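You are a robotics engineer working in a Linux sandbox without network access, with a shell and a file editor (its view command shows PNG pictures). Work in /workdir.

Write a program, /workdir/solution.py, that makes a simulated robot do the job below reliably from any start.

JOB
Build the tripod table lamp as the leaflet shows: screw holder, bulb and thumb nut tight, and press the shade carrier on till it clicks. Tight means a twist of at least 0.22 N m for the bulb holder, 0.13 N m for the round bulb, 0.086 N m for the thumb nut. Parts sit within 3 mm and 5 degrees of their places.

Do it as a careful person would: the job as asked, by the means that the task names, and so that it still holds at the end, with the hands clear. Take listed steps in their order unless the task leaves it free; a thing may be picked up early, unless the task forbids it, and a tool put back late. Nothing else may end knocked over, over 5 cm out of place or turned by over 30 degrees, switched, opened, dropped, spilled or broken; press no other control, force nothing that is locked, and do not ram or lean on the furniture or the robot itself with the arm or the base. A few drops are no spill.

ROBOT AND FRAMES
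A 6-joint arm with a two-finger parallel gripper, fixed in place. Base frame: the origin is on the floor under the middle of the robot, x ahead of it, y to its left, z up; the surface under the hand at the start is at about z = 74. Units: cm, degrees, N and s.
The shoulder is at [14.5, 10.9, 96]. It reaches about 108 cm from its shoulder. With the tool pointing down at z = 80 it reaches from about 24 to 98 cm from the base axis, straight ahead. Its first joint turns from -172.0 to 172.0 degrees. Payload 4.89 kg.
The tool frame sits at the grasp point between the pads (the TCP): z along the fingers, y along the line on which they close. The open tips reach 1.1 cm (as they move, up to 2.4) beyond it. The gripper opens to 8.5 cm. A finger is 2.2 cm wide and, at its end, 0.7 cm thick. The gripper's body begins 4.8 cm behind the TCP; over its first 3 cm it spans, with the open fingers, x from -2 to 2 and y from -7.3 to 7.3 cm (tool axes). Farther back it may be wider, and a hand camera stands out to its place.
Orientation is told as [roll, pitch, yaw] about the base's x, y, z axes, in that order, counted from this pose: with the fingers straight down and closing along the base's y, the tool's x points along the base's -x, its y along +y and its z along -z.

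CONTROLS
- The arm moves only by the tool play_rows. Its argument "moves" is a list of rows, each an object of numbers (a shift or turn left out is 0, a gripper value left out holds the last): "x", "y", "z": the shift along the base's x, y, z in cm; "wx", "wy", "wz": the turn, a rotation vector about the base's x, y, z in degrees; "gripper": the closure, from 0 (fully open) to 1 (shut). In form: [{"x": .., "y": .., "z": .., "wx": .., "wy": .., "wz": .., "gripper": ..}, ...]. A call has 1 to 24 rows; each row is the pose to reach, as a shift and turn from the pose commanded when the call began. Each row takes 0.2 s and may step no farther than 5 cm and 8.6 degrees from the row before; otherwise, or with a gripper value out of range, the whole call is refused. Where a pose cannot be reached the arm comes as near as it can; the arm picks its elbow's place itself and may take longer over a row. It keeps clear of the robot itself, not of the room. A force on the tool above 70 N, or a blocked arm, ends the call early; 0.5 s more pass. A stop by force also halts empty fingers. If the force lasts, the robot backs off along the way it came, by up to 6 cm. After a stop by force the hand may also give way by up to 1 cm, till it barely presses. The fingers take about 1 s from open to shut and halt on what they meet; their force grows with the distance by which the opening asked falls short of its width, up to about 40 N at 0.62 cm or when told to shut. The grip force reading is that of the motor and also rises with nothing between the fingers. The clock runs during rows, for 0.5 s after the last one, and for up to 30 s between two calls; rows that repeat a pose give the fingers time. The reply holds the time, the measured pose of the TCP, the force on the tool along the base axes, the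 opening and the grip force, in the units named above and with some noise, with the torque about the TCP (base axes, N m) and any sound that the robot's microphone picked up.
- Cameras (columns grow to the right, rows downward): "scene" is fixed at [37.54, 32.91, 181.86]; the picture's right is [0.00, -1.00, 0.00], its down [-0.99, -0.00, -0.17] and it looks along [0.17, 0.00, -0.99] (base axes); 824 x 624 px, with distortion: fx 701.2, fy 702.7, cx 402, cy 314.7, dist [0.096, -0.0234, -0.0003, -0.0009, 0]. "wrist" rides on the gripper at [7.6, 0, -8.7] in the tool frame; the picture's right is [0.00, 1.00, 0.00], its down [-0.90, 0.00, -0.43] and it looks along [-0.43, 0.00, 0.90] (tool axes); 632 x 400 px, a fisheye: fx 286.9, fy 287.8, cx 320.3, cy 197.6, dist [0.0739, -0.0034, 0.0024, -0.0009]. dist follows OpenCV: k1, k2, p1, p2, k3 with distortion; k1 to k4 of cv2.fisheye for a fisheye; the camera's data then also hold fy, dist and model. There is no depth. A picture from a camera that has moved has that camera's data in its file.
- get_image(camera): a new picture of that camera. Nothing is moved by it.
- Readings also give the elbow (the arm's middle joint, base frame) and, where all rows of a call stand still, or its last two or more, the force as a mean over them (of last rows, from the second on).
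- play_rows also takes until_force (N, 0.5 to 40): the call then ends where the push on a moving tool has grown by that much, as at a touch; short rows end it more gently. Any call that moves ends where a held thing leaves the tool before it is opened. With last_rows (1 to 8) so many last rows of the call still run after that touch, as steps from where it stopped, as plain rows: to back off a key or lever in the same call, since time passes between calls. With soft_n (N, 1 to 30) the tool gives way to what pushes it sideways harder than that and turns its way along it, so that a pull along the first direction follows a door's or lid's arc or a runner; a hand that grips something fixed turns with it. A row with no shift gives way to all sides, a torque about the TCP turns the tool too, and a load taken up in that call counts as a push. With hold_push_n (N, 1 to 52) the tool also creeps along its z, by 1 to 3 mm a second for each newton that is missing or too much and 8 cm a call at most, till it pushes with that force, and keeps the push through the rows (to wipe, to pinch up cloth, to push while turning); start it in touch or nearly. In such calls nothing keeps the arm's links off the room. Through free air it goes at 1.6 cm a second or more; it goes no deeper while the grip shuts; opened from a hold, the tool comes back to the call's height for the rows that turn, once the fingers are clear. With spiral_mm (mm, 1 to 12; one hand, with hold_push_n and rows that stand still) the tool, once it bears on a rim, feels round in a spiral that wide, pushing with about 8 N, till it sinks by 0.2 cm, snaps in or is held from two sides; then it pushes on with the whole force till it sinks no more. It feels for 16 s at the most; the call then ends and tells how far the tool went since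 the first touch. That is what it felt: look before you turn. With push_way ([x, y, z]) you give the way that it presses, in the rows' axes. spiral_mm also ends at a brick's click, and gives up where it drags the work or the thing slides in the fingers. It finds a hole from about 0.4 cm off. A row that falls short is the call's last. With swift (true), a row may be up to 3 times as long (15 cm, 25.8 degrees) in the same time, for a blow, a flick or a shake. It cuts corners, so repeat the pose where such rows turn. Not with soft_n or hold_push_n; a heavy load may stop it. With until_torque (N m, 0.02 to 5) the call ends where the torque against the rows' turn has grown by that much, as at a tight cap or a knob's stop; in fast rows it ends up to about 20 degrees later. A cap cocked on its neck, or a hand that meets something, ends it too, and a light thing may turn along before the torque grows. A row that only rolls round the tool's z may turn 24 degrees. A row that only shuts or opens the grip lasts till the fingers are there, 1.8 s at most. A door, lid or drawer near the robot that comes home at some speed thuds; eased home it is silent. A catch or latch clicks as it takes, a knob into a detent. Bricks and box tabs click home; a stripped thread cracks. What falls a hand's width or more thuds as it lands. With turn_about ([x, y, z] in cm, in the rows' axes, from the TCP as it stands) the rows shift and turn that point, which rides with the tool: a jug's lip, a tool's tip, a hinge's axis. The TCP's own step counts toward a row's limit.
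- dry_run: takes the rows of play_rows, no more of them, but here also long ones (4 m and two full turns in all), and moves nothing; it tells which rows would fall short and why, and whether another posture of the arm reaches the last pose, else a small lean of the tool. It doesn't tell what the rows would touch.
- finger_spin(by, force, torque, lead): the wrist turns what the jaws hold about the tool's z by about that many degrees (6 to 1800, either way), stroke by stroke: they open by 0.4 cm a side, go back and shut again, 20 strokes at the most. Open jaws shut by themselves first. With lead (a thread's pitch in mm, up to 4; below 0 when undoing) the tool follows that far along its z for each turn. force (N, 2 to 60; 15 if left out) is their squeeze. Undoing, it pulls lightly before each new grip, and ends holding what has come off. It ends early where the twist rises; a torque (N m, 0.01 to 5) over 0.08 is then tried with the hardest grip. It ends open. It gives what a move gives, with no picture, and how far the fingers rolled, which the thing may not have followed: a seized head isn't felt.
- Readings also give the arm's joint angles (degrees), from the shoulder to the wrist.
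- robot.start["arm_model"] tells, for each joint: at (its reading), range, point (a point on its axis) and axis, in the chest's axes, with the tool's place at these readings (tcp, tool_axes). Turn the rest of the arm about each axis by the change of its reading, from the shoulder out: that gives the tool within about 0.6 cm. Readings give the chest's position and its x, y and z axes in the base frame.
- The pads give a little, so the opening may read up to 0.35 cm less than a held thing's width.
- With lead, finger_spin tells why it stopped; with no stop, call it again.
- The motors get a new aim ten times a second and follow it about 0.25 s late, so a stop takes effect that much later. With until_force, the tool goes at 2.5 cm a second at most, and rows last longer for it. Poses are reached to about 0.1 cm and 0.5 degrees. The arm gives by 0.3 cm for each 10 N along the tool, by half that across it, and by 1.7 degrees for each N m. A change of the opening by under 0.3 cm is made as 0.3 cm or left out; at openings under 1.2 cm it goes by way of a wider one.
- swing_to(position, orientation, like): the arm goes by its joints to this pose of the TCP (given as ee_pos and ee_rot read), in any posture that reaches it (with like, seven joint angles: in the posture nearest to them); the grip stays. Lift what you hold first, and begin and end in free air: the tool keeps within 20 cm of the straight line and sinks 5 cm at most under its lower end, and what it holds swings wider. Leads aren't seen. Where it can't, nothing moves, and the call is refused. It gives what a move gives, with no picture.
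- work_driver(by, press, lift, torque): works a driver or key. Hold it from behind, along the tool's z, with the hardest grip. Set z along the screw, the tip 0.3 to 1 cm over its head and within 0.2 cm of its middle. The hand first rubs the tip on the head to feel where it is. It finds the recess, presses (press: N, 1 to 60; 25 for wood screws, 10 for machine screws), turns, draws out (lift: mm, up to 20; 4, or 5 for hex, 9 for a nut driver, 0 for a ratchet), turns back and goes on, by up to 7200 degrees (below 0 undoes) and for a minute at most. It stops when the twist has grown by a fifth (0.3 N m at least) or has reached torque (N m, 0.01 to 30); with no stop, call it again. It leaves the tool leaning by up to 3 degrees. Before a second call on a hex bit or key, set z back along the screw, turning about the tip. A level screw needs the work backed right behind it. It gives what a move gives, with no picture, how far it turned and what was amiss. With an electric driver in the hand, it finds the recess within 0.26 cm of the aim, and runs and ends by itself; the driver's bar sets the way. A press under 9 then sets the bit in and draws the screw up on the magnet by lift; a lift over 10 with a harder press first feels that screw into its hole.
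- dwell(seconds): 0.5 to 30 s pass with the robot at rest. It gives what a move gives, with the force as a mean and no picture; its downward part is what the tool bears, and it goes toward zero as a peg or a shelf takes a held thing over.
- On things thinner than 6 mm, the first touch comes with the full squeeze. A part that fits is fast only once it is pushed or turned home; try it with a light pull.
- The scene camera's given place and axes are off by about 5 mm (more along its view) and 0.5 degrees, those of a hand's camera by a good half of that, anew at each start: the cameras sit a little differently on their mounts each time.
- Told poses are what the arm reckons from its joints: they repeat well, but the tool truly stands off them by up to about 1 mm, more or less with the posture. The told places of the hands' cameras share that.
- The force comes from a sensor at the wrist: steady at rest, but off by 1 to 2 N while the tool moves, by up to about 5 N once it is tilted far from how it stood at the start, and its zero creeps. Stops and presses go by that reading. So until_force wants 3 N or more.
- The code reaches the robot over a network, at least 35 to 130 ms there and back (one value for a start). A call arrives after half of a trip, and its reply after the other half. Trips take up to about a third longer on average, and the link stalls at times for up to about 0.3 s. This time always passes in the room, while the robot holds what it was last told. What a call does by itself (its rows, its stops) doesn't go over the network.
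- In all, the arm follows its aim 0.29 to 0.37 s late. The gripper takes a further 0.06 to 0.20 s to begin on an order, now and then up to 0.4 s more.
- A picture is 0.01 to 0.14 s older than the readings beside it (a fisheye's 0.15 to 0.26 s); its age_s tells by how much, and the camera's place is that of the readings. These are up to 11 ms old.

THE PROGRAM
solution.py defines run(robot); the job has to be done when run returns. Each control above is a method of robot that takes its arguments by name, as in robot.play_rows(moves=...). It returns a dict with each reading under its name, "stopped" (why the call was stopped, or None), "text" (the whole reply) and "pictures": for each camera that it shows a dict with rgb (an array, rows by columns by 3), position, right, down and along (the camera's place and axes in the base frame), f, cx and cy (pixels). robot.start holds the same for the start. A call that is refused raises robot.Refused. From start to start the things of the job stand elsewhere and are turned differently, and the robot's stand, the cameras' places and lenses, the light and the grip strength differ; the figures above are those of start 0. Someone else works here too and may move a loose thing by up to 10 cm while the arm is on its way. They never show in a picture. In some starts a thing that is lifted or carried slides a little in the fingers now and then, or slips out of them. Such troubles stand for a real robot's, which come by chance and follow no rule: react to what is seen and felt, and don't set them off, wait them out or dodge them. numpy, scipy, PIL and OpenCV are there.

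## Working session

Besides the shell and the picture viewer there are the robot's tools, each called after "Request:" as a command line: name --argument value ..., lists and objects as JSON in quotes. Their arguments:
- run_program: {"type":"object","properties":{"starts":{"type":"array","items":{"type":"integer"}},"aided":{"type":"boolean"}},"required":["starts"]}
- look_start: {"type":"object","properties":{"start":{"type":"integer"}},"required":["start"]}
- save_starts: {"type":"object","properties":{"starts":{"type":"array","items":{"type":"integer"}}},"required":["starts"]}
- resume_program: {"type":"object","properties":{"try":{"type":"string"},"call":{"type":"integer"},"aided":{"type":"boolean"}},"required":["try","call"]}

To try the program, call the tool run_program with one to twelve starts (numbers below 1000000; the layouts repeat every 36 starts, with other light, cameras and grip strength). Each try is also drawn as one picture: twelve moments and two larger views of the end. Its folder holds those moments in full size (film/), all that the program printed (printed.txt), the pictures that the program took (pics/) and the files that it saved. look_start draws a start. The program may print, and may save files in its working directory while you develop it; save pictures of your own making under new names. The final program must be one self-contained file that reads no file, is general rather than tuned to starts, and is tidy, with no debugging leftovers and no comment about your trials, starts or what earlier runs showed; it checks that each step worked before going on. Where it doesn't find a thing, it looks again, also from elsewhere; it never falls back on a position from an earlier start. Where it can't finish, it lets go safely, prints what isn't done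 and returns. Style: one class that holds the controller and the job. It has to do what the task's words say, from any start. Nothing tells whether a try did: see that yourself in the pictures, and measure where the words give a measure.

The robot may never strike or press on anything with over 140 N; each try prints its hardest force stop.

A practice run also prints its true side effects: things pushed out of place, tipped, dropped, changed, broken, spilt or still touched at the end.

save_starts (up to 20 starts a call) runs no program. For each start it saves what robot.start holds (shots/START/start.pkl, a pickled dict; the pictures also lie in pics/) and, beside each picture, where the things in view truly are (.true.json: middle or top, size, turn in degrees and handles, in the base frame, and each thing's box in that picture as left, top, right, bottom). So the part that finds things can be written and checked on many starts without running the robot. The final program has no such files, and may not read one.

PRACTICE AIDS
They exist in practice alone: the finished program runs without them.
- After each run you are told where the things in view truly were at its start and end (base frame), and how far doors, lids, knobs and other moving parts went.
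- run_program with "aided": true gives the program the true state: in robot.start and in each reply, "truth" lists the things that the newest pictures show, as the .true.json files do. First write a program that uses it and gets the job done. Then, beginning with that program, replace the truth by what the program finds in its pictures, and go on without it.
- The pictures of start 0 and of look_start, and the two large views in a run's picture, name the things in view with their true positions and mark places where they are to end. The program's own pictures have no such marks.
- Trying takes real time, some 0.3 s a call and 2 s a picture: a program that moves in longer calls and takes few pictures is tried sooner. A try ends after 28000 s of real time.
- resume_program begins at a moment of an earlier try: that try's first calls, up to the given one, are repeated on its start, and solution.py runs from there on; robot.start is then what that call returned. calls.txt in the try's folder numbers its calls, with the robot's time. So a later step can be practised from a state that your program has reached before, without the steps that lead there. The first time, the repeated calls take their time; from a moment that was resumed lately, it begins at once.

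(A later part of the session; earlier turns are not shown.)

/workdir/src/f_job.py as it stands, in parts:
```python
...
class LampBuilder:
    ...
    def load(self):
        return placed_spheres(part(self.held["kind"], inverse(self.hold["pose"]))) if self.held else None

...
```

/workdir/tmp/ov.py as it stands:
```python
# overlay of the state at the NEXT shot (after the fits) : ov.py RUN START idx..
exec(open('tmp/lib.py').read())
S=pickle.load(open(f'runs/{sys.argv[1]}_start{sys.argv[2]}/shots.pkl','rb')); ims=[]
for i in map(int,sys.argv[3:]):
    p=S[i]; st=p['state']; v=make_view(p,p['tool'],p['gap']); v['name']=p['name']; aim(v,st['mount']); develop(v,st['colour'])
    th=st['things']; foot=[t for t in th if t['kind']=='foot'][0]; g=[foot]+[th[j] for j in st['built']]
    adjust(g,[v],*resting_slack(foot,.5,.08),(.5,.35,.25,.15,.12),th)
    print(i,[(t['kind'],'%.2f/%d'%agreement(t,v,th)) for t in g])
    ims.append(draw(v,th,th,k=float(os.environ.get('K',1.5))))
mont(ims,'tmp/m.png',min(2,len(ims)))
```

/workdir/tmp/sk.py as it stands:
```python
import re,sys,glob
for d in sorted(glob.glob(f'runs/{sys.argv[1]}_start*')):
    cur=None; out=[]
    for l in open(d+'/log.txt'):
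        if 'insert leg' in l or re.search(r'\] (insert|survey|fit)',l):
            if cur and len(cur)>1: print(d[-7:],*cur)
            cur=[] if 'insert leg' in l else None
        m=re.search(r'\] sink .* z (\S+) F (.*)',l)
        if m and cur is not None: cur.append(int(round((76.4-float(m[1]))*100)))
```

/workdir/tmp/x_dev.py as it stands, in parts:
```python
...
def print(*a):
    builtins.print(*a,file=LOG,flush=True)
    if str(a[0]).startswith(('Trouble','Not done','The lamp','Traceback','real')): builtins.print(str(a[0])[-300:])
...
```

```bash
cd /workdir && cat tmp/t_sim.py tmp/simall.sh; python3 tmp/sk.py 040; python3 tmp/sk.py 037
```

```text
# offline kinematic mock: runs the planner through the whole job
exec(open('tmp/lib.py').read())
for f in ('e_grasps','f_job'): exec(compile(open(f'src/{f}.py').read(),f'src/{f}.py','exec'))
import traceback
np.set_printoptions(precision=1,suppress=True,linewidth=170)
V=os.environ.get('V')
class Sim(LampBuilder):
    def __init__(s,i):
        S=pickle.load(open(f'tmp/st/{i}.pkl','rb')); s.S=S
        class R: Refused=ValueError; start=None
        s.robot=R
        s.arm=S['arm']; s.level=74.; s.things=S['things']; s.built=[]; s.held=s.hold=None; s.field=distance_field(S['heights']); s.table=S['table']
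        s.tool=S['tool']; s.joints=S['joints']; s.gap=8.5; s.ev=[]; s.rows=0; s.least=(9,''); s.stage=''; s.doubted=None; s.reply={'wrist_force':[0,0,0],'heard':'snap'}; s.barred=[]
    def follow(s,poses,**o):
        for p in poses:
            q=arm_joints(s.arm,p)
            if q is None: raise RuntimeError(f'MOCK unreachable {p[:3,3]} from q {s.joints}')
            if abs(q-s.joints).max()>45: raise RuntimeError(f'MOCK joint jump {s.joints} {q}')
            if robot_spheres(s.arm,q,s.gap) is None: s.ev.append('!self')
            s.joints=q; s.tool=p; s.rows+=1
            if s.held and s.held['kind']=='foot': s.shift_lamp(s.tool@inverse(s.hold['pose']))
            elif s.held: s.held['pose']=s.tool@inverse(s.hold['pose'])
        return True
    def set_gap(s,g):
        s.gap=max(g,s.want) if g<s.gap else g
    want=0
    def pick(s,t,hold,lift=4.0):
        if V: print('  pick',t['kind'],centre(t),'tilt %.0f'%angle((t['pose']@hold['pose'])[:3,2],-Z),'room %.2f'%s.pick_room(t,hold,s.others(t)),arm_joints(s.arm,t['pose']@hold['pose']))
        s.want=hold['width']; s.gap=hold['opening']; super().pick(t,hold,lift); s.want=0
    def pause(s): pass
    def look(s): return None
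    def refit(s,*a): return True
    def measure_hold(s,v): pass
    def measure_base(s,b): pass
    def measure_tip(s,v,r): pass
    def sink(s,d,f=4): s.line(shifted(s.tool,-Z*(d-(.7 if s.flip else 1.2)))) ; s.flip=True
    def insert(s,t,seat): s.flip=not seat.beside; return super().insert(t,seat)
    def survey(s): pass
    def screw(s,t):
        t['pose']=shifted(t['pose'],-SEATS[t['kind']].travel*Z); s.let_go(ROUND_GRIPS[t['kind']][0]+1.5)
    def relay(s,t):
        a=centre(t); super().relay(t); s.ev.append('relay %s %.0f'%(t['kind'],np.linalg.norm(centre(t)-a)))
    def carry_foot(s,hold,pose,lift):
        d=difference(s.one('foot')['pose'],pose); r=super().carry_foot(hold,pose,lift)
        if 1: s.ev.append('foot %.0f/%.0f%s'%(np.linalg.norm(d[:3]),d[5],'^'*(lift>2)))
        return r
    def attempt(s,step):
        t0=time.time()
        try: step(); return True
        except RuntimeError as e:
            s.ev.append(f'** {e}')
            if V: traceback.print_exc()
            return False
        finally:
            if time.time()-t0>12: s.ev.append('(%.0fs)'%(time.time()-t0))
def picture(s):
    h=s.S['heights']; k=6
    im=np.where(np.isinf(h),40,np.where(h>0,200-5*np.minimum(h,28),np.where(s.table,245,215))).astype(np.uint8); im=cv2.cvtColor(cv2.resize(im[::-1,::-1].copy(),None,fx=k,fy=k,interpolation=cv2.INTER_NEAREST),cv2.COLOR_GRAY2BGR)
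    px=lambda p:(int((AREA[1][1]-.5-p[1])*k),int((AREA[1][0]-.5-p[0])*k))
    for r in (40,60,80,92): cv2.circle(im,px(s.arm['base']),r*k,(200,160,160),1)
    for t in s.things:
        col={'bulb':(0,0,255),'stand':(255,0,0),'carrier':(0,160,200),'leg':(30,70,130),'nut':(255,0,255),'holder':(0,160,0)}.get(t['kind'],(90,130,170))
        for p in placed_spheres(t): cv2.circle(im,px(p),int(p[3]*k*.7),col,-1)
    return im[:int(118*k),int(18*k):int(140*k)]
if __name__=='__main__':
  ims=[]
  for i in map(int,sys.argv[1:]):
    s=Sim(i); t0=time.time(); ims.append(picture(s))
    import io,contextlib
    if V: s.build()
    else:
        with contextlib.redirect_stdout(io.StringIO()) as o: s.build()
    print(i,'OK' if len(s.built)==9 else f'FAIL {len(s.built)}','%.0fs'%(time.time()-t0),s.rows,'rows','; '.join(s.ev),flush=True); ims.append(picture(s))
  if os.environ.get('P'): mont(ims,'tmp/m.png',min(4,len(ims)))
#!/bin/bash
cd /workdir; export OMP_NUM_THREADS=1 OPENBLAS_NUM_THREADS=1
echo ${@:-$(seq 0 35)} | tr ' ' '\n' | xargs -P2 -I{} sh -c "timeout ${T:-40} python3 tmp/t_sim.py {} 2>&1 | tail -1 | grep . || echo {} timeout" | sort -n
start12 -60 33 33 31 31 32 32 24 32 31 31 28 32 31 32 14 33 33 32 31 36 34 30 31 33 32 26 36 33 33 34 33 35 35 -1 35 34 13 36 35 14 34 34 8 36 36 10 36 36 -17 35 34 13 35 35 35 35 35 35
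start12 -6 7 11 5 2 5 5 4 6 5 10 4 6 13 4 4 35 143
start23 -13 15 66 144
start23 -3 4 9 3 3 3 9 5 3 1 15 3 5 12 3 3 143
start23 -3 3 12 2 0 8 6 6 2 0 120 140
start24 -3 9 10 -3 1 12 6 10 -3 -1 138
start24 -4 -3 -5 -6 -5 -3 -6 -6 -3 -5 18 138
start24 -5 -2 -1 0 -1 -2 -2 -4 -1 -2 7 -3 1 9 -3 -1 18 139
start28 0 16 141
start28 1 3 13 6 10 2 3 6 5 3 62 99 4 17 14 4 3 48 124
start28 -5 5 2 3 0 3 1 2 2 2 2 2 2 2 1 3 0 1 2 1 4 3 3 2 9 12 1 3 0 2 2 3 18 142
start33 3 21 19 18 19 -18 -12 -20 -12 -21 -18 -23 -28 -18 -23 -21 -18 -23 -15 -27 91 113
start33 2 5 6 12 5 8 5 8 7 15 6 15 5 7 8 16 6 16 3 8 6 6 7 8 8 8 9 19 7 10 8 9 8 15
start33 -3 12 12 15 13 12 12 6 13 14 15 15 12 10 14 16 13 15 6 16 9 15 8 9 11 12 8 19 6 15 12 18 14 17
start33 -4 14 11 16 13 13 11 12 14 15 7 17 10 10 17 17 8 18 11 8 5 12 13 15 9 11 -18 -24 -27 -26 -16 -24 -27 -25
start33 2 13 125 143
start34 8 12 146
start34 -3 3 19 145
start34 5 17 13 145
start10 -8 135
start10 -5 0 105 132
start10 -5 15 136
start11 5 17 146
start11 -2 14 13 12 7 13 13 23 144
start11 -1 4 12 4 15 3 11 16 3 2 15 3 2 144
start15 -2 1 43 140
start15 4 5 5 3 4 6 4 4 4 4 4 4 4 4 3 6 5 6 1 6 0 5 6 5 15 15 4 6 5 12 -12 8 147
start15 3 4 13 5 4 5 2 15 4 5 14 5 5 21 143
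start28 0 138
```

View /workdir/start0/pics/000_scene.png

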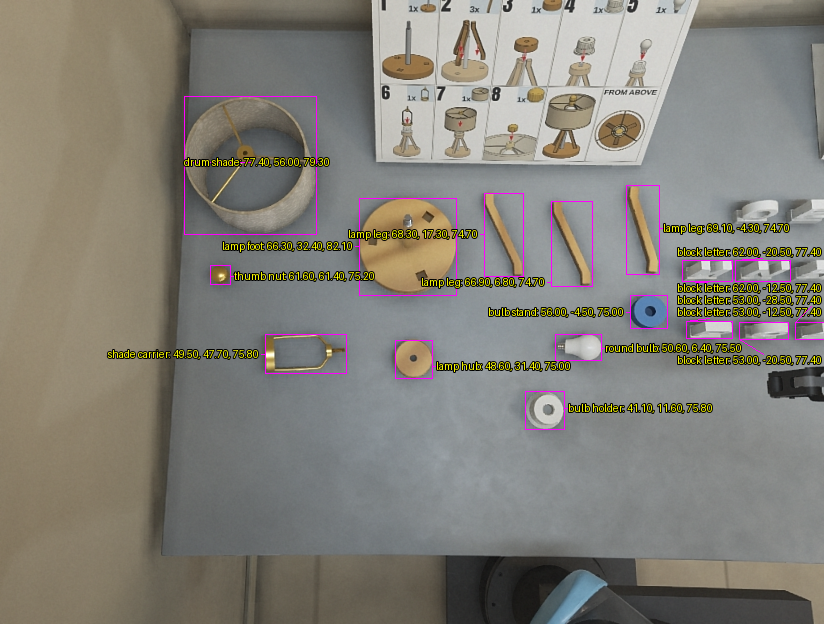

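```bash
cd /workdir && cat tmp/lg.py; for r in 040_start24 040_start34 037_start15; do echo == $r; grep -vE "sink|twist|^     [a-z]" runs/$r/log.txt | sed -n '/fit_leg/,/choose_site/p' | cut -c1-200; done
```

```text
import sys,re
L=open(f'/workdir/runs/{sys.argv[1]}_start{sys.argv[2]}/log.txt').read().split('\n'); ins=False; out=[]; sinks=[]
def flush():
    global sinks
    if sinks: out.append(' sinks z '+' '.join(sinks) if len(sinks)<12 else ' sinks(%d) z '%len(sinks)+' '.join(sinks[:4])+' .. '+' '.join(sinks[-3:])); sinks=[]
for l in L:
    if re.match(r'\[\d+ \d+s\] survey',l): flush(); ins=True; out.append(l); continue
    if ins and l.startswith(' '):
        if ' NO ' in l: out.append(re.sub(r'\[\'.*?\]','',l)[:40])
        continue
    ins=False
    m=re.search(r'\] sink .* z (\S+)',l)
    if m: sinks.append(m[1]); continue
    flush()
    l=re.sub(r' +',' ',l).replace('[ ','[').replace(' ]',']').replace("'",'').replace('the twist at the wrist rose to the torque asked for','TWIST').replace('; the commanded pose is now the measured one','')
    l=re.sub(r'(?<![0-9])0\.','.',l); l=re.sub(r'\[(\d+) \d+s\]',r'\1',l); l=re.sub(r'-?\.(?=[ \]])','0',l) if 0 else l
    out.append(l[:160])
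flush()
print('\n'.join(out))
== 040_start24
[122 230s] fit_leg
  [122 230s] insert leg
    [122 230s] pick leg [72. 54. 75.] cost 0.15 q [ 24.  57.  75. 157.  67. 140.]
    [128 264s] refit leg ['40'] OK 0.92 moved [-0.1  -0.06  0.    0.    0.    0.11] err [-0.05 -0.04  0.03] tilt 90.0/90
    [134 274s] held gap 1.2 F [1.3, 0.5, -0.6]
    [139 286s] refit foot ['41'] OK 0.90 moved [-0.07 -0.01 -0.01  0.    0.   -0.13] err [-0.09  0.01 -0.02] tilt 0.0/0 yaw -0.1
    [139 286s] hold leg 41 0.53 -> 0.86 (77) in tool [ 0.02  0.07  0.04  0.72 -0.31  0.45] err [-0.03  0.02  0.04] tilt 0.7/180
    [145 296s] refit foot ['42'] OK 0.89 moved [-0.01 -0.    0.03  0.    0.    0.14] err [-0.1   0.01  0.01] tilt 0.0/0 yaw 0.0
    [145 296s] tip rise -0.01 42 0.71 -> 0.76 (77) moved [-0.03  0.07 -0.01] err [-0.1   0.1  -0.01] tilt 0.1/180
  [190 364s] refit leg ['43'] OK 0.80 moved [-0.03  0.13  0.05  0.37 -0.28  1.99] err [-0.14  0.15  0.06] tilt 0.5/180
[190 364s] fit_leg
  [190 364s] insert leg
    [190 364s] pick leg [60. 66. 75.] cost 0.00 q [ 34.  57.  80. 167.  62. 141.]
    [195 374s] refit leg ['44'] OK 0.92 moved [-0.05 -0.03  0.   -0.    0.    0.06] err [-0.12 -0.05  0.03] tilt 90.0/90
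    [202 386s] held gap 1.2 F [1.2, 0.8, -0.1]
    [207 396s] refit foot ['45'] OK 0.82 moved [ 0.08  0.09  0.01  0.    0.   -0.33] err [-0.02  0.1   0.02] tilt 0.0/0 yaw -0.3
    [207 396s] hold leg 45 0.80 -> 0.83 (85) in tool [-0.05  0.01  0.07  0.5   0.43  0.29] err [ 0.1  -0.09 -0.  ] tilt 0.3/180
    [214 407s] refit foot ['46'] OK 0.82 moved [ 0.02 -0.    0.    0.    0.    0.01] err [-0.    0.09  0.02] tilt 0.0/0 yaw -0.3
    [214 407s] tip rise -0.02 46 0.73 -> 0.76 (87) moved [ 0.1  -0.06 -0.02] err [ 0.41 -0.23  0.02] tilt 1.8/179
  [260 476s] refit leg ['47'] OK 0.77 moved [ 0.27 -0.07  0.02 -0.22  0.29  1.74] err [ 0.22 -0.02  0.04] tilt 0.4/179
[260 476s] fit_leg
  [260 476s] carry_foot 1.3
    [260 476s] pick foot [49. 68. 74.] cost 0.00 q [ 48.  48.  55. 103.  90. -39.]
    [263 483s] refit foot ['48'] OK 0.57 moved [-0.04 -0.09 -0.03  0.    0.    0.18] err [-0.04  0.   -0.01] tilt 0.0/0 yaw -0.1
    [270 493s] held gap 0.92 F [-0.7, -0.4, -14.3]
    [277 504s] refit foot ['49'] OK 0.57 moved [-0.1   0.06 -0.    0.    0.    5.25] err [-0.12  0.01  0.02] tilt 0.0/0 yaw -0.2
  [277 504s] insert leg
    [277 504s] pick leg [69. 62. 75.] cost 0.30 q [ 32.  60.  66. 151.  72. 146.]
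    [282 514s] refit leg ['50'] OK 0.92 moved [-0.13 -0.03  0.   -0.   -0.    0.38] err [-0.06  0.01  0.03] tilt 90.0/90
    [288 524s] held gap 1.2 F [1.0, 0.7, -1.3]
    [294 539s] refit foot ['51'] OK 0.71 moved [-0.03 -0.02 -0.04  0.    0.   -0.71] err [-0.15 -0.   -0.02] tilt 0.0/0 yaw -0.9
    [294 539s] hold leg 51 0.70 -> 0.78 (64) in tool [-0.02  0.04  0.08  0.2   0.22 -0.23] err [-0.12  0.09 -0.03] tilt 0.3/180
    [301 550s] refit foot ['52'] OK 0.67 moved [-0.01 -0.01  0.02  0.    0.   -0.22] err [-0.16 -0.01 -0.  ] tilt 0.0/0 yaw -1.1
    [301 550s] tip rise -0.05 52 0.65 -> 0.69 (78) moved [-0.08  0.05 -0.06] err [-0.29  0.17  0.02] tilt 1.3/179
  [378 661s] refit leg ['53'] OK 0.83 moved [-0.01 -0.03  0.02  0.88  0.45  0.2 ] err [-0.11  0.02  0.02] tilt 1.0/179
[378 661s] choose_site
== 040_start34
[63 112s] fit_leg
  [63 112s] insert leg
    [63 112s] pick leg [45. 59. 75.] cost 0.15 q [48. 61. 49. 77. 96. -8.]
    [68 137s] refit leg ['21'] OK 0.94 moved [-0.02  0.11  0.   -0.    0.    0.3 ] err [ 0.09 -0.06  0.03] tilt 90.0/90
    [75 148s] held gap 1.2 F [1.5, 0.7, -0.6]
    [79 155s] refit foot ['22'] OK 0.91 moved [-0.09  0.01 -0.01  0.    0.   -0.09] err [-0.08 -0.11 -0.06] tilt 0.0/0 yaw -0.6
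    [79 155s] hold leg 22 0.86 -> 0.89 (78) in tool [-0.02  0.01  0.04  0.68  0.14  0.35] err [ 0.06  0.01 -0.07] tilt 179.7/0
    [84 164s] refit foot ['23'] OK 0.87 moved [ 0.   -0.   -0.    0.    0.    0.02] err [-0.08 -0.11 -0.07] tilt 0.0/0 yaw -0.5
    [84 164s] tip rise 0.04 23 0.82 -> 0.83 (78) moved [0.01 0.   0.01] err [ 0.02 -0.04 -0.05] tilt 178.7/0
  [98 186s] refit leg ['24'] OK 0.81 moved [-0.02  0.18  0.04  0.21 -0.43  2.05] err [ 0.02  0.06 -0.03] tilt 179.5/0
[98 186s] fit_leg
  [98 186s] carry_foot 1.3
    [98 186s] pick foot [31. 68. 74.] cost 0.00 q [ 59.  36.  77. 113.  90.   2.]
    [101 192s] refit foot ['25'] OK 0.73 moved [ 0.07 -0.03  0.03  0.    0.    0.04] err [-0.   -0.14 -0.04] tilt 0.0/0 yaw -0.5
    [106 200s] held gap 0.97 F [0.1, 0.3, -12.9]
    [113 209s] refit foot ['26'] OK 0.77 moved [ 0.07 -0.04  0.05  0.    0.   -0.17] err [ 0.05 -0.25 -0.02] tilt 0.0/0 yaw 0.3
  [113 209s] insert leg
    [113 209s] pick leg [52. 55. 75.] cost 0.00 q [ 32.  46. 109. 190.  69. 152.]
    [118 223s] refit leg ['27'] OK 0.89 moved [-0.09  0.01  0.   -0.   -0.   -0.16] err [-0.01 -0.21  0.03] tilt 90.0/90
    [125 233s] held gap 1.2 F [-1.9, 0.1, -1.3]
    [130 244s] refit foot ['28'] OK 0.82 moved [-0.02  0.15 -0.04  0.    0.   -1.26] err [ 0.03 -0.1  -0.06] tilt 0.0/0 yaw -0.9
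    [130 244s] hold leg 28 0.57 -> 0.86 (87) in tool [ 0.08 -0.06  0.09  0.03  1.09  0.45] err [ 0.1  -0.08  0.05] tilt 1.2/179
    [137 254s] refit foot ['29'] OK 0.80 moved [ 0.01  0.02  0.02  0.    0.   -0.54] err [ 0.05 -0.08 -0.04] tilt 0.0/0 yaw -1.5
    [137 254s] tip rise -0.07 29 0.77 -> 0.81 (88) moved [ 0.11 -0.04 -0.07] err [ 0.28 -0.15 -0.03] tilt 0.9/179
  [151 277s] refit leg ['30'] OK 0.76 moved [ 0.23  0.01  0.06 -0.39 -0.12  1.42] err [ 0.36 -0.16  0.02] tilt 0.4/178
[151 277s] fit_leg
  [151 277s] carry_foot 1.3
    [151 277s] pick foot [31. 68. 74.] cost 0.00 q [ 59.  36.  77. 113.  90. -36.]
    [154 284s] refit foot ['31'] OK 0.56 moved [ 0.01 -0.15  0.    0.    0.    0.85] err [ 0.06 -0.23 -0.04] tilt 0.0/0 yaw -0.6
    [161 294s] held gap 0.92 F [-0.4, 0.1, -13.4]
    [168 306s] refit foot ['32'] OK 0.55 moved [ 0.2  -0.12  0.03  0.    0.    4.87] err [ 0.03 -0.19 -0.01] tilt 0.0/0 yaw 0.1
  [168 306s] insert leg
    [168 306s] pick leg [60. 52. 75.] cost 0.30 q [ 37.  63.  46.  82. 103. -23.]
    [171 311s] refit leg ['33'] OK 0.95 moved [-0.06  0.1   0.    0.   -0.    0.09] err [ 0.05 -0.08  0.03] tilt 90.0/90
      [178] play_rows {'stopped': 'stopped in row 5: the held thing left the tool; the commanded pose is now the measured one'} gap 0.0
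    [178 321s] short, left [ 0.03  0.02  0.22 -0.09  0.05  0.1 ] q [ 37.1  60.8  44.8  78.2 102.8 -22.3] F [1.2, 0.5, -0.1] T [-0.05, 0.17, -0.08] t: 320.8
ee_pos: [59.25, 50.38, 80.68]
ee_rot: [-0.4, 30.0, 62.4]
wrist_force: [1.2, 0.5, -0.1]
ft_torque: [-0.05, 0.17, -0.08]
finger_gap: 0.0
grip_force: 24.5
joint angles: [37.1, 60.8, 0.0, 44.8, 7
Trouble: the leg slipped out of the fingers.
[178 321s] survey
  [218 393s] refit foot ['44', '45', '34', '42', '36'] OK 0.55 moved [ 0.02 -0.01 -0.04  0.    0.   -0.58] err [ 0.05 -0.2  -0.05] tilt 0.0/0 yaw -0.5
  [218 393s] refit shade ['46', '45', '44', '34', '42'] OK 0.72 moved [ 0.04 -0.02  0.    0.    0.    0.28] err [ 0.03 -0.16 -0.01] tilt 0.0/0
  [218 393s] refit hub ['34', '35', '41', '44', '42'] OK 0.79 moved [0.02 0.02 0.   0.   0.   0.  ] err [ 0.05 -0.18  0.  ] tilt 0.0/0
  [218 393s] refit holder ['34', '44', '43', '35', '42'] OK 0.74 moved [-0.01  0.01  0.    0.    0.    0.  ] err [ 0.02 -0.26 -0.02] tilt 0.0/0
  [218 393s] refit stand ['35', '34', '41', '42', '36'] OK 0.78 moved [ 0.05 -0.    0.    0.    0.    0.  ] 
  [218 393s] refit bulb ['35', '34', '41', '42', '36'] OK 0.84 moved [ 0.02 -0.02  0.    0.    0.    0.  ] err [-0.05 -0.21 -0.05] tilt 0.0/0
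  [218 393s] refit carrier ['46', '45', '44', '34', '35'] OK 0.62 moved [-0.01 -0.04 -0.04 -1.52  1.69  0.57] err [ 0.   -0.18  0.02] tilt 101.1/101
  [218 393s] refit nut ['44', '34', '45', '35', '42'] OK 0.78 moved [-0.01 -0.02  0.    0.    0.    0.  ] err [-0.03 -0.19  0.  ] tilt 0.0/0
[218 393s] fit_leg
  [218 393s] insert leg
    [218 393s] pick leg [60. 51. 75.] cost 0.30 q [ 28.  47.  96. 167.  72. 145.]
    [224 416s] refit leg ['47'] OK 0.93 moved [-0.01  0.02  0.   -0.   -0.   -0.05] err [ 0.01 -0.19  0.03] tilt 90.0/90
    [231 427s] held gap 1.2 F [-1.4, -0.6, -0.9]
      [232] play_rows {'stopped': 'stopped in row 5: the held thing left the tool; the commanded pose is now the measured one'} gap 0.0
    [232 429s] short, left [-29.47  13.71 -10.26 -11.86  95.   -59.18] q [ 29.2  39.5  79.3 143.2  71.6 146. ] F [-1.9, -0.6, -0.8] T [0.12, -0.25, -0.08] t: 428.8
ee_pos: [65.59, 57.37, 93.2]
ee_rot: [-0.4, 30.2, -112.9]
wrist_force: [-1.9, -0.6, -0.8]
ft_torque: [0.12, -0.25, -0.08]
finger_gap: 0.0
grip_force: 24.1
joint angles: [29.2, 39.5, 0.0, 79.3
Trouble: the leg slipped out of the fingers.
[232 429s] survey
  [276 514s] refit foot ['60', '59', '58', '48', '61'] OK 0.50 moved [ 0.04  0.06 -0.12  0.    0.   -0.08] err [ 0.09 -0.14 -0.17] tilt 0.0/0 yaw -0.6
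  [276 514s] refit shade ['59', '60', '61', '48', '58'] OK 0.73 moved [ 0.   -0.01  0.    0.    0.   -0.07] err [ 0.03 -0.17 -0.01] tilt 0.0/0
  [276 514s] refit hub ['49', '48', '58', '57', '56'] OK 0.85 moved [-0.02  0.    0.    0.    0.    0.  ] err [ 0.03 -0.18  0.  ] tilt 0.0/0
  [276 514s] refit holder ['48', '57', '58', '49', '59'] OK 0.70 moved [-0.03  0.01  0.    0.    0.    0.  ] err [-0.01 -0.25 -0.02] tilt 0.0/0
  [276 514s] refit stand ['49', '58', '57', '56', '50'] OK 0.78 moved [-0.01 -0.03  0.    0.    0.    0.  ] 
  [276 514s] refit bulb ['49', '58', '57', '56', '50'] OK 0.87 moved [-0.    0.01  0.    0.    0.    0.  ] err [-0.06 -0.2  -0.05] tilt 0.0/0
  [276 514s] refit carrier ['60', '61', '48', '58', '49'] OK 0.65 moved [-0.03  0.01 -0.08 -0.31  0.04 -0.01] err [-0.03 -0.18 -0.04] tilt 100.8/101
  [276 514s] refit nut ['60', '59', '48', '58', '49'] OK 0.80 moved [0.03 0.01 0.   0.   0.   0.  ] err [-0.   -0.19  0.  ] tilt 0.0/0
[276 514s] fit_leg
  [276 514s] carry_foot 1.3
    [276 514s] pick foot [32. 68. 74.] cost 0.00 q [ 59.  36.  77. 113.  90.  20.]
    [280 524s] refit foot ['62'] OK 0.51 moved [-0.06 -0.06  0.12  0.    0.   -0.46] err [ 0.02 -0.2  -0.05] tilt 0.0/0 yaw -1.0
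    [285 531s] held gap 0.92 F [-0.1, -0.4, -13.4]
    [292 542s] refit foot ['63'] OK 0.53 moved [ 0.03 -0.17  0.09  0.    0.   -5.26] err [ 0.02 -0.22 -0.08] tilt 0.0/0 yaw 0.0
  [292 542s] insert leg
    [292 542s] pick leg [69. 60. 75.] cost 0.30 q [ 28.  64.  50. 115.  60.  90.]
    [297 554s] refit leg ['64'] OK 0.86 moved [ 0.03  0.02  0.   -0.   -0.    0.09] err [ 0.06 -0.21  0.03] tilt 90.0/90
    [304 565s] held gap 1.2 F [-1.1, 0.3, -1.5]
    [309 575s] refit foot ['65'] OK 0.81 moved [0.01 0.03 0.03 0.   0.   0.07] err [ 0.03 -0.2  -0.05] tilt 0.0/0 yaw 0.1
    [309 575s] hold leg 65 0.73 -> 0.95 (74) in tool [ 0.13 -0.05  0.11  0.12  0.24 -0.12] err [ 0.03 -0.06 -0.03] tilt 0.3/180
    [316 586s] refit foot ['66'] OK 0.79 moved [ 0.06 -0.01 -0.01  0.    0.    0.19] err [ 0.09 -0.21 -0.06] tilt 0.0/0 yaw 0.3
    [316 586s] tip rise -0.01 66 0.73 -> 0.91 (77) moved [ 0.11 -0.   -0.02] err [ 0.27  0.04 -0.09] tilt 1.1/180
  [334 614s] refit leg ['67'] OK 0.76 moved [-0.12 -0.02  0.06  0.52 -0.55  0.34] err [ 0.02 -0.09 -0.  ] tilt 0.8/179
[334 614s] choose_site
== 037_start15
[53 100s] fit_leg
  [53 100s] insert leg
    [53 100s] pick leg [71.  5. 75.] cost 0.15 q [-14.  40. 118. 188.  72. 152.]
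    [59 135s] refit leg ['17'] OK 0.90 moved [-0.11  0.06  0.    0.   -0.    0.06] err [ 0.04 -0.07  0.03] tilt 90.0/90
    [65 145s] held gap 1.22 F [0.8, 1.0, 0.2]
    [71 162s] refit foot ['18'] OK 0.95 moved [-0.08  0.04  0.    0.    0.    0.19] err [0.11 0.   0.02] tilt 0.0/0 yaw 0.2
    [71 162s] hold leg 18 0.90 -> 0.92 (84) in tool [-0.05 -0.01  0.07  0.6   0.38  0.43] err [0.26 0.02 0.01] tilt 0.1/180
    [78 173s] refit foot ['19'] OK 0.88 moved [ 0.02  0.   -0.01  0.    0.    0.16] err [0.13 0.01 0.01] tilt 0.0/0 yaw 0.3
    [78 173s] tip rise -0.02 19 0.77 -> 0.84 (83) moved [ 0.06  0.02 -0.03] err [ 0.34  0.   -0.  ] tilt 0.7/179
      [90] play_rows {'out of reach, approached as far as the arm can': "row 4 (row 4: the arm would meet the robot's body; short by 0.7 cm and 0.0 degrees)"} gap 2.08
Trouble: a move ended short (out of reach).
[90 196s] survey
  [121 254s] refit foot ['21', '22', '26', '27', '23'] OK 0.65 moved [ 0.05 -0.03 -0.    0.    0.   -1.03] err [ 0.18 -0.02  0.01] tilt 0.0/0 yaw -0.7
  [121 254s] refit shade ['27', '28', '29', '26', '21'] OK 0.71 moved [ 0.01 -0.02  0.    0.    0.   -0.06] err [ 0.27  0.05 -0.01] tilt 0.0/0
  [121 254s] refit leg ['26', '25', '22', '24', '21'] OK 0.80 moved [-0.05  0.02  0.   -0.   -0.   -0.26] err [ 0.13 -0.07  0.03] tilt 90.0/90
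  [121 254s] refit leg ['24', '25', '22', '23', '21'] OK 0.73 moved [-0.09  0.1   0.    0.    0.   -0.29] err [ 0.18 -0.13  0.03] tilt 90.0/90
  [121 254s] refit hub ['26', '27', '21', '22', '24'] OK 0.81 moved [-0.12 -0.04  0.    0.    0.    0.  ] err [ 0.25 -0.02  0.  ] tilt 0.0/0
  [121 254s] refit holder ['24', '23', '25', '22'] OK 0.70 moved [-0.01  0.02  0.    0.    0.    0.  ] err [ 0.13 -0.09 -0.02] tilt 0.0/0
  [121 254s] refit stand ['23', '22', '24', '25', '27'] OK 0.84 moved [-0.03  0.06  0.    0.    0.    0.  ] 
  [121 254s] refit bulb ['23', '24', '25', '27', '29'] OK 0.80 moved [-0.07  0.01 -0.03 -0.15  0.01 -0.65] err [ 0.06 -0.03 -0.06] tilt 72.6/74
  [121 254s] refit carrier ['28', '27', '21', '26', '20'] OK 0.62 moved [-0.02 -0.06  0.    0.    0.   -0.68] err [ 0.22  0.01 -0.02] tilt 0.0/0
  [121 254s] refit nut ['28', '29', '20', '21', '26'] OK 0.81 moved [ 0.03 -0.06  0.    0.    0.    0.  ] err [ 0.24 -0.01  0.  ] tilt 0.0/0
[121 254s] fit_leg
[121 254s] fit_leg
  [121 254s] insert leg
    [121 254s] pick leg [68. 13. 75.] cost 0.00 q [ -6.  43. 123. 203.  76. 163.]
    [126 267s] refit leg ['30'] OK 0.88 moved [-0.03  0.03  0.    0.    0.    0.14] err [ 0.1  -0.03  0.03] tilt 90.0/90
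    [132 278s] held gap 1.22 F [0.9, 0.2, 0.5]
    [137 289s] refit foot ['31'] OK 0.82 moved [ 0.02  0.03  0.01  0.    0.   -0.8 ] err [0.2  0.01 0.02] tilt 0.0/0 yaw -1.5
    [137 289s] hold leg 31 0.68 -> 0.77 (90) in tool [-0.09  0.    0.02  0.07 -0.46  0.37] err [ 0.03 -0.12 -0.04] tilt 0.6/180
    [144 301s] refit foot ['32'] OK 0.79 moved [-0.02  0.03 -0.05  0.    0.    0.16] err [ 0.19  0.04 -0.03] tilt 0.0/0 yaw -1.3
    [144 301s] tip rise 0.02 32 0.70 -> 0.77 (85) moved [ 0.02  0.11 -0.02] err [ 0.02 -0.1  -0.05] tilt 0.2/180
  [290 521s] refit leg ['33'] OK 0.66 moved [-0.   -0.1  -0.02 -0.16  0.35 -1.68] err [ 0.1   0.09 -0.05] tilt 0.4/180
[290 521s] fit_leg
  [290 521s] carry_foot 1.3
    [290 521s] pick foot [48. 21. 74.] cost 0.00 q [ 10.   5. 121. 126.  90.  -9.]
    [295 532s] refit foot ['34'] OK 0.53 moved [ 0.01 -0.09  0.02  0.    0.   -3.97] err [ 0.1  -0.05 -0.01] tilt 0.0/0 yaw -5.3
    [302 543s] held gap 0.96 F [0.1, -0.1, -13.2]
    [309 553s] refit foot ['35'] OK 0.54 moved [ 0.02 -0.01  0.03  0.    0.    2.36] err [ 0.16 -0.02 -0.  ] tilt 0.0/0 yaw -0.1
  [309 553s] insert leg
    [309 553s] pick leg [71. -3. 75.] cost 0.30 q [-21.  39. 113. 176.  70. 142.]
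    [313 564s] refit leg ['36'] OK 0.91 moved [-0.08  0.06  0.   -0.   -0.    0.27] err [ 0.11 -0.07  0.03] tilt 90.0/90
    [320 576s] held gap 1.22 F [0.5, 0.5, -0.3]
    [326 592s] refit foot ['37'] OK 0.76 moved [-0.05 -0.03 -0.05  0.    0.   -0.79] err [ 0.12 -0.05 -0.05] tilt 0.0/0 yaw -0.9
    [326 592s] hold leg 37 0.87 -> 0.91 (80) in tool [-0.02 -0.01  0.1   0.47  0.87  0.02] err [ 0.06  0.11 -0.02] tilt 0.7/180
    [333 603s] refit foot ['38'] OK 0.76 moved [ 0.01 -0.01  0.02  0.    0.    0.17] err [ 0.12 -0.06 -0.03] tilt 0.0/0 yaw -0.8
    [333 603s] tip rise -0.02 38 0.77 -> 0.84 (88) moved [-0.01  0.1  -0.02] err [ 0.04  0.24 -0.04] tilt 1.2/179
  [392 696s] refit leg ['39'] OK 0.84 moved [ 0.02 -0.04  0.03  0.9  -0.29 -0.72] err [ 0.05 -0.02 -0.01] tilt 0.9/179
[392 696s] choose_site
```

```bash
cd /workdir && python3 - <<'E'
import pickle
S=pickle.load(open('runs/040_start24/shots.pkl','rb'))
for t in S[52]['truth']: print(t)
E
ls runs/040_start24 | head -40
```

```text
{'name': 'lamp foot', 'centre': [49.6, 68.4, 82.1], 'size': [15.0, 15.0, 16.2], 'yaw': -98.0, 'tilt': 0, 'foot_top_z': [74.0, 90.2]}
{'name': 'lamp leg', 'centre': [46.2, 68.9, 81.6], 'size': [5.3, 1.5, 13.2], 'yaw': -8.0, 'tilt': 180, 'foot_top_z': [75.0, 88.2]}
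{'name': 'lamp leg', 'centre': [52.5, 72.0, 83.5], 'size': [5.3, 1.5, 13.2], 'yaw': -129.0, 'tilt': 179, 'foot_top_z': [76.9, 90.1]}
{'name': 'lamp leg', 'centre': [50.8, 65.3, 81.6], 'size': [5.3, 1.5, 13.2], 'yaw': 112.0, 'tilt': 180, 'foot_top_z': [75.0, 88.2]}
{'name': 'lamp hub', 'centre': [37.8, 65.5, 75.0], 'size': [5.7, 5.7, 2.0], 'yaw': 11.0, 'tilt': 0, 'foot_top_z': [74.0, 76.0]}
{'name': 'drum shade', 'centre': [30.0, 92.4, 79.3], 'size': [17.7, 17.7, 10.6], 'yaw': -24.0, 'tilt': 0, 'foot_top_z': [74.0, 84.6]}
{'name': 'bulb holder', 'centre': [44.2, 48.7, 75.8], 'size': [5.6, 5.6, 3.6], 'yaw': 78.0, 'tilt': 0, 'foot_top_z': [74.0, 77.6]}
{'name': 'round bulb', 'centre': [85.6, 65.6, 75.5], 'size': [3.8, 3.8, 6.7], 'yaw': -31.0, 'tilt': 74, 'foot_top_z': [72.3, 78.7]}
{'name': 'shade carrier', 'centre': [22.1, 60.7, 75.8], 'size': [5.6, 5.5, 12.0], 'yaw': 159.0, 'tilt': 101, 'foot_top_z': [71.1, 80.5]}
{'name': 'thumb nut', 'centre': [34.5, 55.2, 75.2], 'size': [2.7, 2.7, 2.4], 'yaw': -31.0, 'tilt': 0, 'foot_top_z': [74.0, 76.4]}
{'name': 'lamp leaflet', 'centre': [68.2, 88.9, 87.3], 'size': [42.0, 19.3, 26.5], 'yaw': -45.0, 'tilt': 0, 'foot_top_z': [74.0, 100.5]}
{'name': 'bulb stand', 'centre': [64.0, 43.5, 75.0], 'size': [4.8, 4.8, 2.0], 'yaw': -45.0, 'tilt': 0, 'foot_top_z': [74.0, 76.0]}
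{'name': 'block letter', 'centre': [73.9, 42.1, 77.4], 'size': [4.4, 1.8, 6.9], 'yaw': -45.0, 'tilt': 0, 'foot_top_z': [74.0, 80.9]}
{'name': 'block letter', 'centre': [67.5, 35.7, 77.4], 'size': [4.4, 1.8, 6.9], 'yaw': -45.0, 'tilt': 0, 'foot_top_z': [74.0, 80.9]}
{'name': 'block letter', 'centre': [85.9, 42.8, 77.4], 'size': [4.4, 1.8, 6.9], 'yaw': -45.0, 'tilt': 0, 'foot_top_z': [74.0, 80.9]}
{'name': 'block letter', 'centre': [79.5, 36.4, 77.4], 'size': [4.4, 1.8, 6.9], 'yaw': -45.0, 'tilt': 0, 'foot_top_z': [74.0, 80.9]}
calls.txt
ck_0.pkl
ck_122.pkl
ck_190.pkl
ck_260.pkl
ck_378.pkl
ck_447.pkl
ck_475.pkl
ck_556.pkl
ck_623.pkl
ck_670.pkl
ck_703.pkl
film
film.png
log.txt
pics
printed.txt
shots.pkl
solution.py
state.pkl
```

```bash
cd /workdir && for d in runs/03[5-9]_* runs/040_*; do grep -B3 -A2 "left the tool" $d/log.txt | grep -E "pick |left the tool|ee_pos|held gap" | cut -c1-110 | sed "s|^|${d:5} |"; done; echo; grep -h "\] hold " runs/03[5-9]_*/log.txt runs/040_*/log.txt | python3 -c "
import sys,re
for l in sys.stdin:
    m=re.search(r'in tool \[(.*?)\]',l); v=[float(x) for x in m[1].split()]
    if max(map(abs,v[:3]))>.2 or max(map(abs,v[3:]))>2: print(l.strip()[:170])
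"
```

```text
036_start10       [549] play_rows {'stopped': 'stopped in row 10: the held thing left the tool; the commanded pose is now 
036_start10 Trouble: a move ended short (stopped in row 10: the held thing left the tool; the commanded pose is now the me
037_start10     [597 1256s] pick carrier [40. 45. 77.] cost 0.75 q [ 40.  35. 137. 204.  95. 150.]
037_start10     [606 1276s] held gap 5.47 F [-0.3, -0.4, 0.8]
037_start10       [607] play_rows {'stopped': 'stopped in row 12: the held thing left the tool; the commanded pose is now 
040_start23     [162 331s] pick leg [68. 54. 75.] cost 0.30 q [ 27.  54.  80. 158.  71. 144.]
040_start23       [174] play_rows {'stopped': 'stopped in row 6: the held thing left the tool; the commanded pose is now t
040_start23 ee_pos: [68.41, 55.39, 80.97]
040_start23     [645 1153s] pick holder [41. 44. 74.] cost 0.00 q [ 38.  30. 113. 143.  90.  -2.]
040_start23     [656 1169s] held gap 4.4 F [-0.1, -0.2, -0.6]
040_start23       [657] play_rows {'stopped': 'stopped in row 5: the held thing left the tool; the commanded pose is now t
040_start23 ee_pos: [45.14, 49.67, 93.99]
040_start33     [60 109s] pick leg [62. 57. 75.] cost 0.15 q [ 31.  52.  90. 172.  75. 157.]
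040_start33     [73 152s] held gap 1.22 F [2.8, 1.7, -0.2]
040_start33       [74] play_rows {'stopped': 'stopped in row 5: the held thing left the tool; the commanded pose is now th
040_start33 ee_pos: [61.7, 58.82, 85.71]
040_start33       [859] play_rows {'stopped': 'stopped in row 21: the held thing left the tool; the commanded pose is now 
040_start33 ee_pos: [30.3, 72.81, 83.11]
040_start34     [168 306s] pick leg [60. 52. 75.] cost 0.30 q [ 37.  63.  46.  82. 103. -23.]
040_start34       [178] play_rows {'stopped': 'stopped in row 5: the held thing left the tool; the commanded pose is now t
040_start34 ee_pos: [59.25, 50.38, 80.68]
040_start34     [218 393s] pick leg [60. 51. 75.] cost 0.30 q [ 28.  47.  96. 167.  72. 145.]
040_start34     [231 427s] held gap 1.2 F [-1.4, -0.6, -0.9]
040_start34       [232] play_rows {'stopped': 'stopped in row 5: the held thing left the tool; the commanded pose is now t
040_start34 ee_pos: [65.59, 57.37, 93.2]

[172 360s] hold leg 41 0.95 -> 0.98 (83) in tool [-0.07  0.    0.14 -0.06  2.77  0.06] err [-0.09  0.04  0.3 ] tilt 87.7/96
[236 483s] hold leg 58 0.22 -> 0.70 (82) in tool [ 0.87  0.12  0.14  0.26  1.01 -0.26] err [ 0.29 -0.17  0.26] tilt 179.2/1
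[309 617s] hold bulb 66 0.22 -> 0.92 (81) in tool [-0.48 -0.26 -0.3   2.39 -2.01 -1.77] err [0.01 0.02 0.09] tilt 3.9/4
[291 526s] hold bulb 38 0.71 -> 0.87 (100) in tool [-0.1   0.04 -0.11 -0.09 -2.06 -0.02] err [-0.01 -0.07 -0.05] tilt 72.8/73
[387 662s] hold leg 59 0.47 -> 0.76 (99) in tool [ 0.09 -0.02 -0.4  -0.28 14.99  0.25] err [ 0.09 -0.05  0.04] tilt 13.8/164
[1072 1707s] hold hub 82 0.32 -> 0.67 (114) in tool [ 0.14 -0.01 -0.09 -0.14  9.25  0.01] err [0.06 0.11 0.09] tilt 9.3/9
[1278 2028s] hold hub 96 0.40 -> 0.81 (113) in tool [ 0.02 -0.   -0.01  0.03  6.21 -0.01] err [ 0.09  0.08 -0.  ] tilt 5.9/6
[444 874s] hold bulb 75 0.24 -> 0.88 (78) in tool [-0.01  0.18 -0.88 -2.39 -1.66  0.08] err [-0.03 -0.1   0.08] tilt 3.0/3
```

```bash
cd /workdir && grep -vE "sink|twist|^     [a-z]" runs/040_start33/log.txt | sed -n '/fit_leg/,$p' | grep -E "hold leg|tip rise|Trouble|pick|insert" | cut -c1-200; cat runs/040_start33/printed.txt | tail -30 | cut -c1-300
```

```text
  [60 109s] insert leg
    [60 109s] pick leg [62. 57. 75.] cost 0.15 q [ 31.  52.  90. 172.  75. 157.]
Trouble: the leg slipped out of the fingers.
  [118 236s] insert leg
    [118 236s] pick leg [53. 72. 75.] cost 0.15 q [ 45.  57.  78. 167.  79. 164.]
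    [135 272s] hold leg 36 0.38 -> 0.69 (76) in tool [-0.02  0.12  0.05  0.7  -0.21  0.28] err [-0.15  0.07 -0.05] tilt 0.6/180
    [142 283s] tip rise -0.06 37 0.56 -> 0.65 (78) moved [ 0.05  0.02 -0.07] err [-0.09  0.02 -0.09] tilt 1.2/179
  [236 413s] insert leg
    [236 413s] pick leg [65. 63. 75.] cost 0.30 q [ 31.  60.  63. 133.  62. 111.]
    [253 447s] hold leg 40 0.33 -> 0.51 (69) in tool [-0.01  0.09  0.02  0.02 -0.13 -0.07] err [-0.05 -0.03  0.  ] tilt 0.5/180
    [260 458s] tip rise -0.06 41 0.43 -> 0.44 (73) moved [-0.03  0.01 -0.06] err [-0.26  0.08 -0.1 ] tilt 1.9/180
Trouble: the leg doesn't go on.
  [459 743s] insert leg
    [463 751s] hold leg 56 0.42 -> 0.51 (75) in tool [ 0.1   0.03  0.03  0.34  0.47 -0.39] err [ 0.23 -0.35  0.05] tilt 0.4/173
    [470 762s] tip rise -0.10 57 0.49 -> 0.50 (75) moved [-0.13  0.13 -0.09] err [-0.04 -0.12 -0.1 ] tilt 1.4/173
Trouble: the leg doesn't go on.
  [660 1040s] insert leg
    [664 1049s] hold leg 72 0.50 -> 0.63 (78) in tool [-0.02  0.05  0.01  0.11  0.73 -0.18] err [ 0.27 -0.34  0.05] tilt 0.9/169
    [670 1058s] tip rise -0.09 73 0.56 -> 0.54 (79) moved [-0.12  0.09 -0.09] err [ 0.25 -0.42  0.03] tilt 1.9/170
Trouble: the leg doesn't go on.
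  [858 1334s] insert leg
Trouble: the leg slipped out of the fingers.
    [902 1418s] pick foot [32. 78. 74.] cost 0.00 q [ 62.  51.  51. 101.  90. -22.]
  [920 1449s] insert leg
    [920 1449s] pick leg [58. 66. 75.] cost 0.30 q [ 39.  56.  78. 161.  78. 159.]
    [938 1488s] hold leg 105 0.41 -> 0.66 (68) in tool [-0.06  0.09  0.    0.08 -0.69 -0.13] err [-0.04 -0.06 -0.06] tilt 1.0/179
    [945 1499s] tip rise -0.06 106 0.54 -> 0.57 (79) moved [-0.05  0.05 -0.05] err [-0.56  0.27 -0.08] tilt 4.0/179
Trouble: the leg can't be reached.
Trouble: the leg can't be reached.
Trouble: the leg can't be reached.
Trouble: the leg can't be reached.
Trouble: the leg can't be reached.
Trouble: the leg can't be reached.
Trouble: the leg can't be reached.
Trouble: the leg slipped out of the fingers.
Trouble: the leg doesn't go on.
Trouble: the leg doesn't go on.
Trouble: the leg doesn't go on.
Trouble: the leg slipped out of the fingers.
Trouble: the leg can't be reached.
Trouble: the leg can't be reached.
Trouble: the leg can't be reached.
Trouble: the leg can't be reached.
Trouble: the leg can't be reached.
Trouble: the leg can't be reached.
Trouble: the leg can't be reached.
Not done: leg 3, placing the foot, hub, holder, bulb, carrier, shade, nut.
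real 822 s cpu 57 s mem 440 MB
```

```bash
cd /workdir && K=1.5 python3 tmp/ov.py 040 33 36 40 56 72; grep -h mount runs/040_start*/log.txt | uniq | head -20
```

```text
36 [('foot', '0.89/401')]
40 [('foot', '0.80/339'), ('leg', '0.49/81')]
56 [('foot', '0.77/345'), ('leg', '0.45/77')]
72 [('foot', '0.78/345'), ('leg', '0.51/79')]
     mount [-0.01  0.14  0.11  0.43  0.08  0.29]
     mount [-0.19 -0.08 -0.33 -0.13  0.18 -0.22]
     mount [ 0.04  0.05 -0.68 -0.06 -0.03  0.01]
     mount [-0.09  0.18 -0.18 -0.24  0.27 -0.04]
     mount [ 0.29 -0.18 -0.19  0.16 -0.11  0.23]
     mount [ 0.11  0.27 -0.56 -0.2  -0.29  0.23]
```

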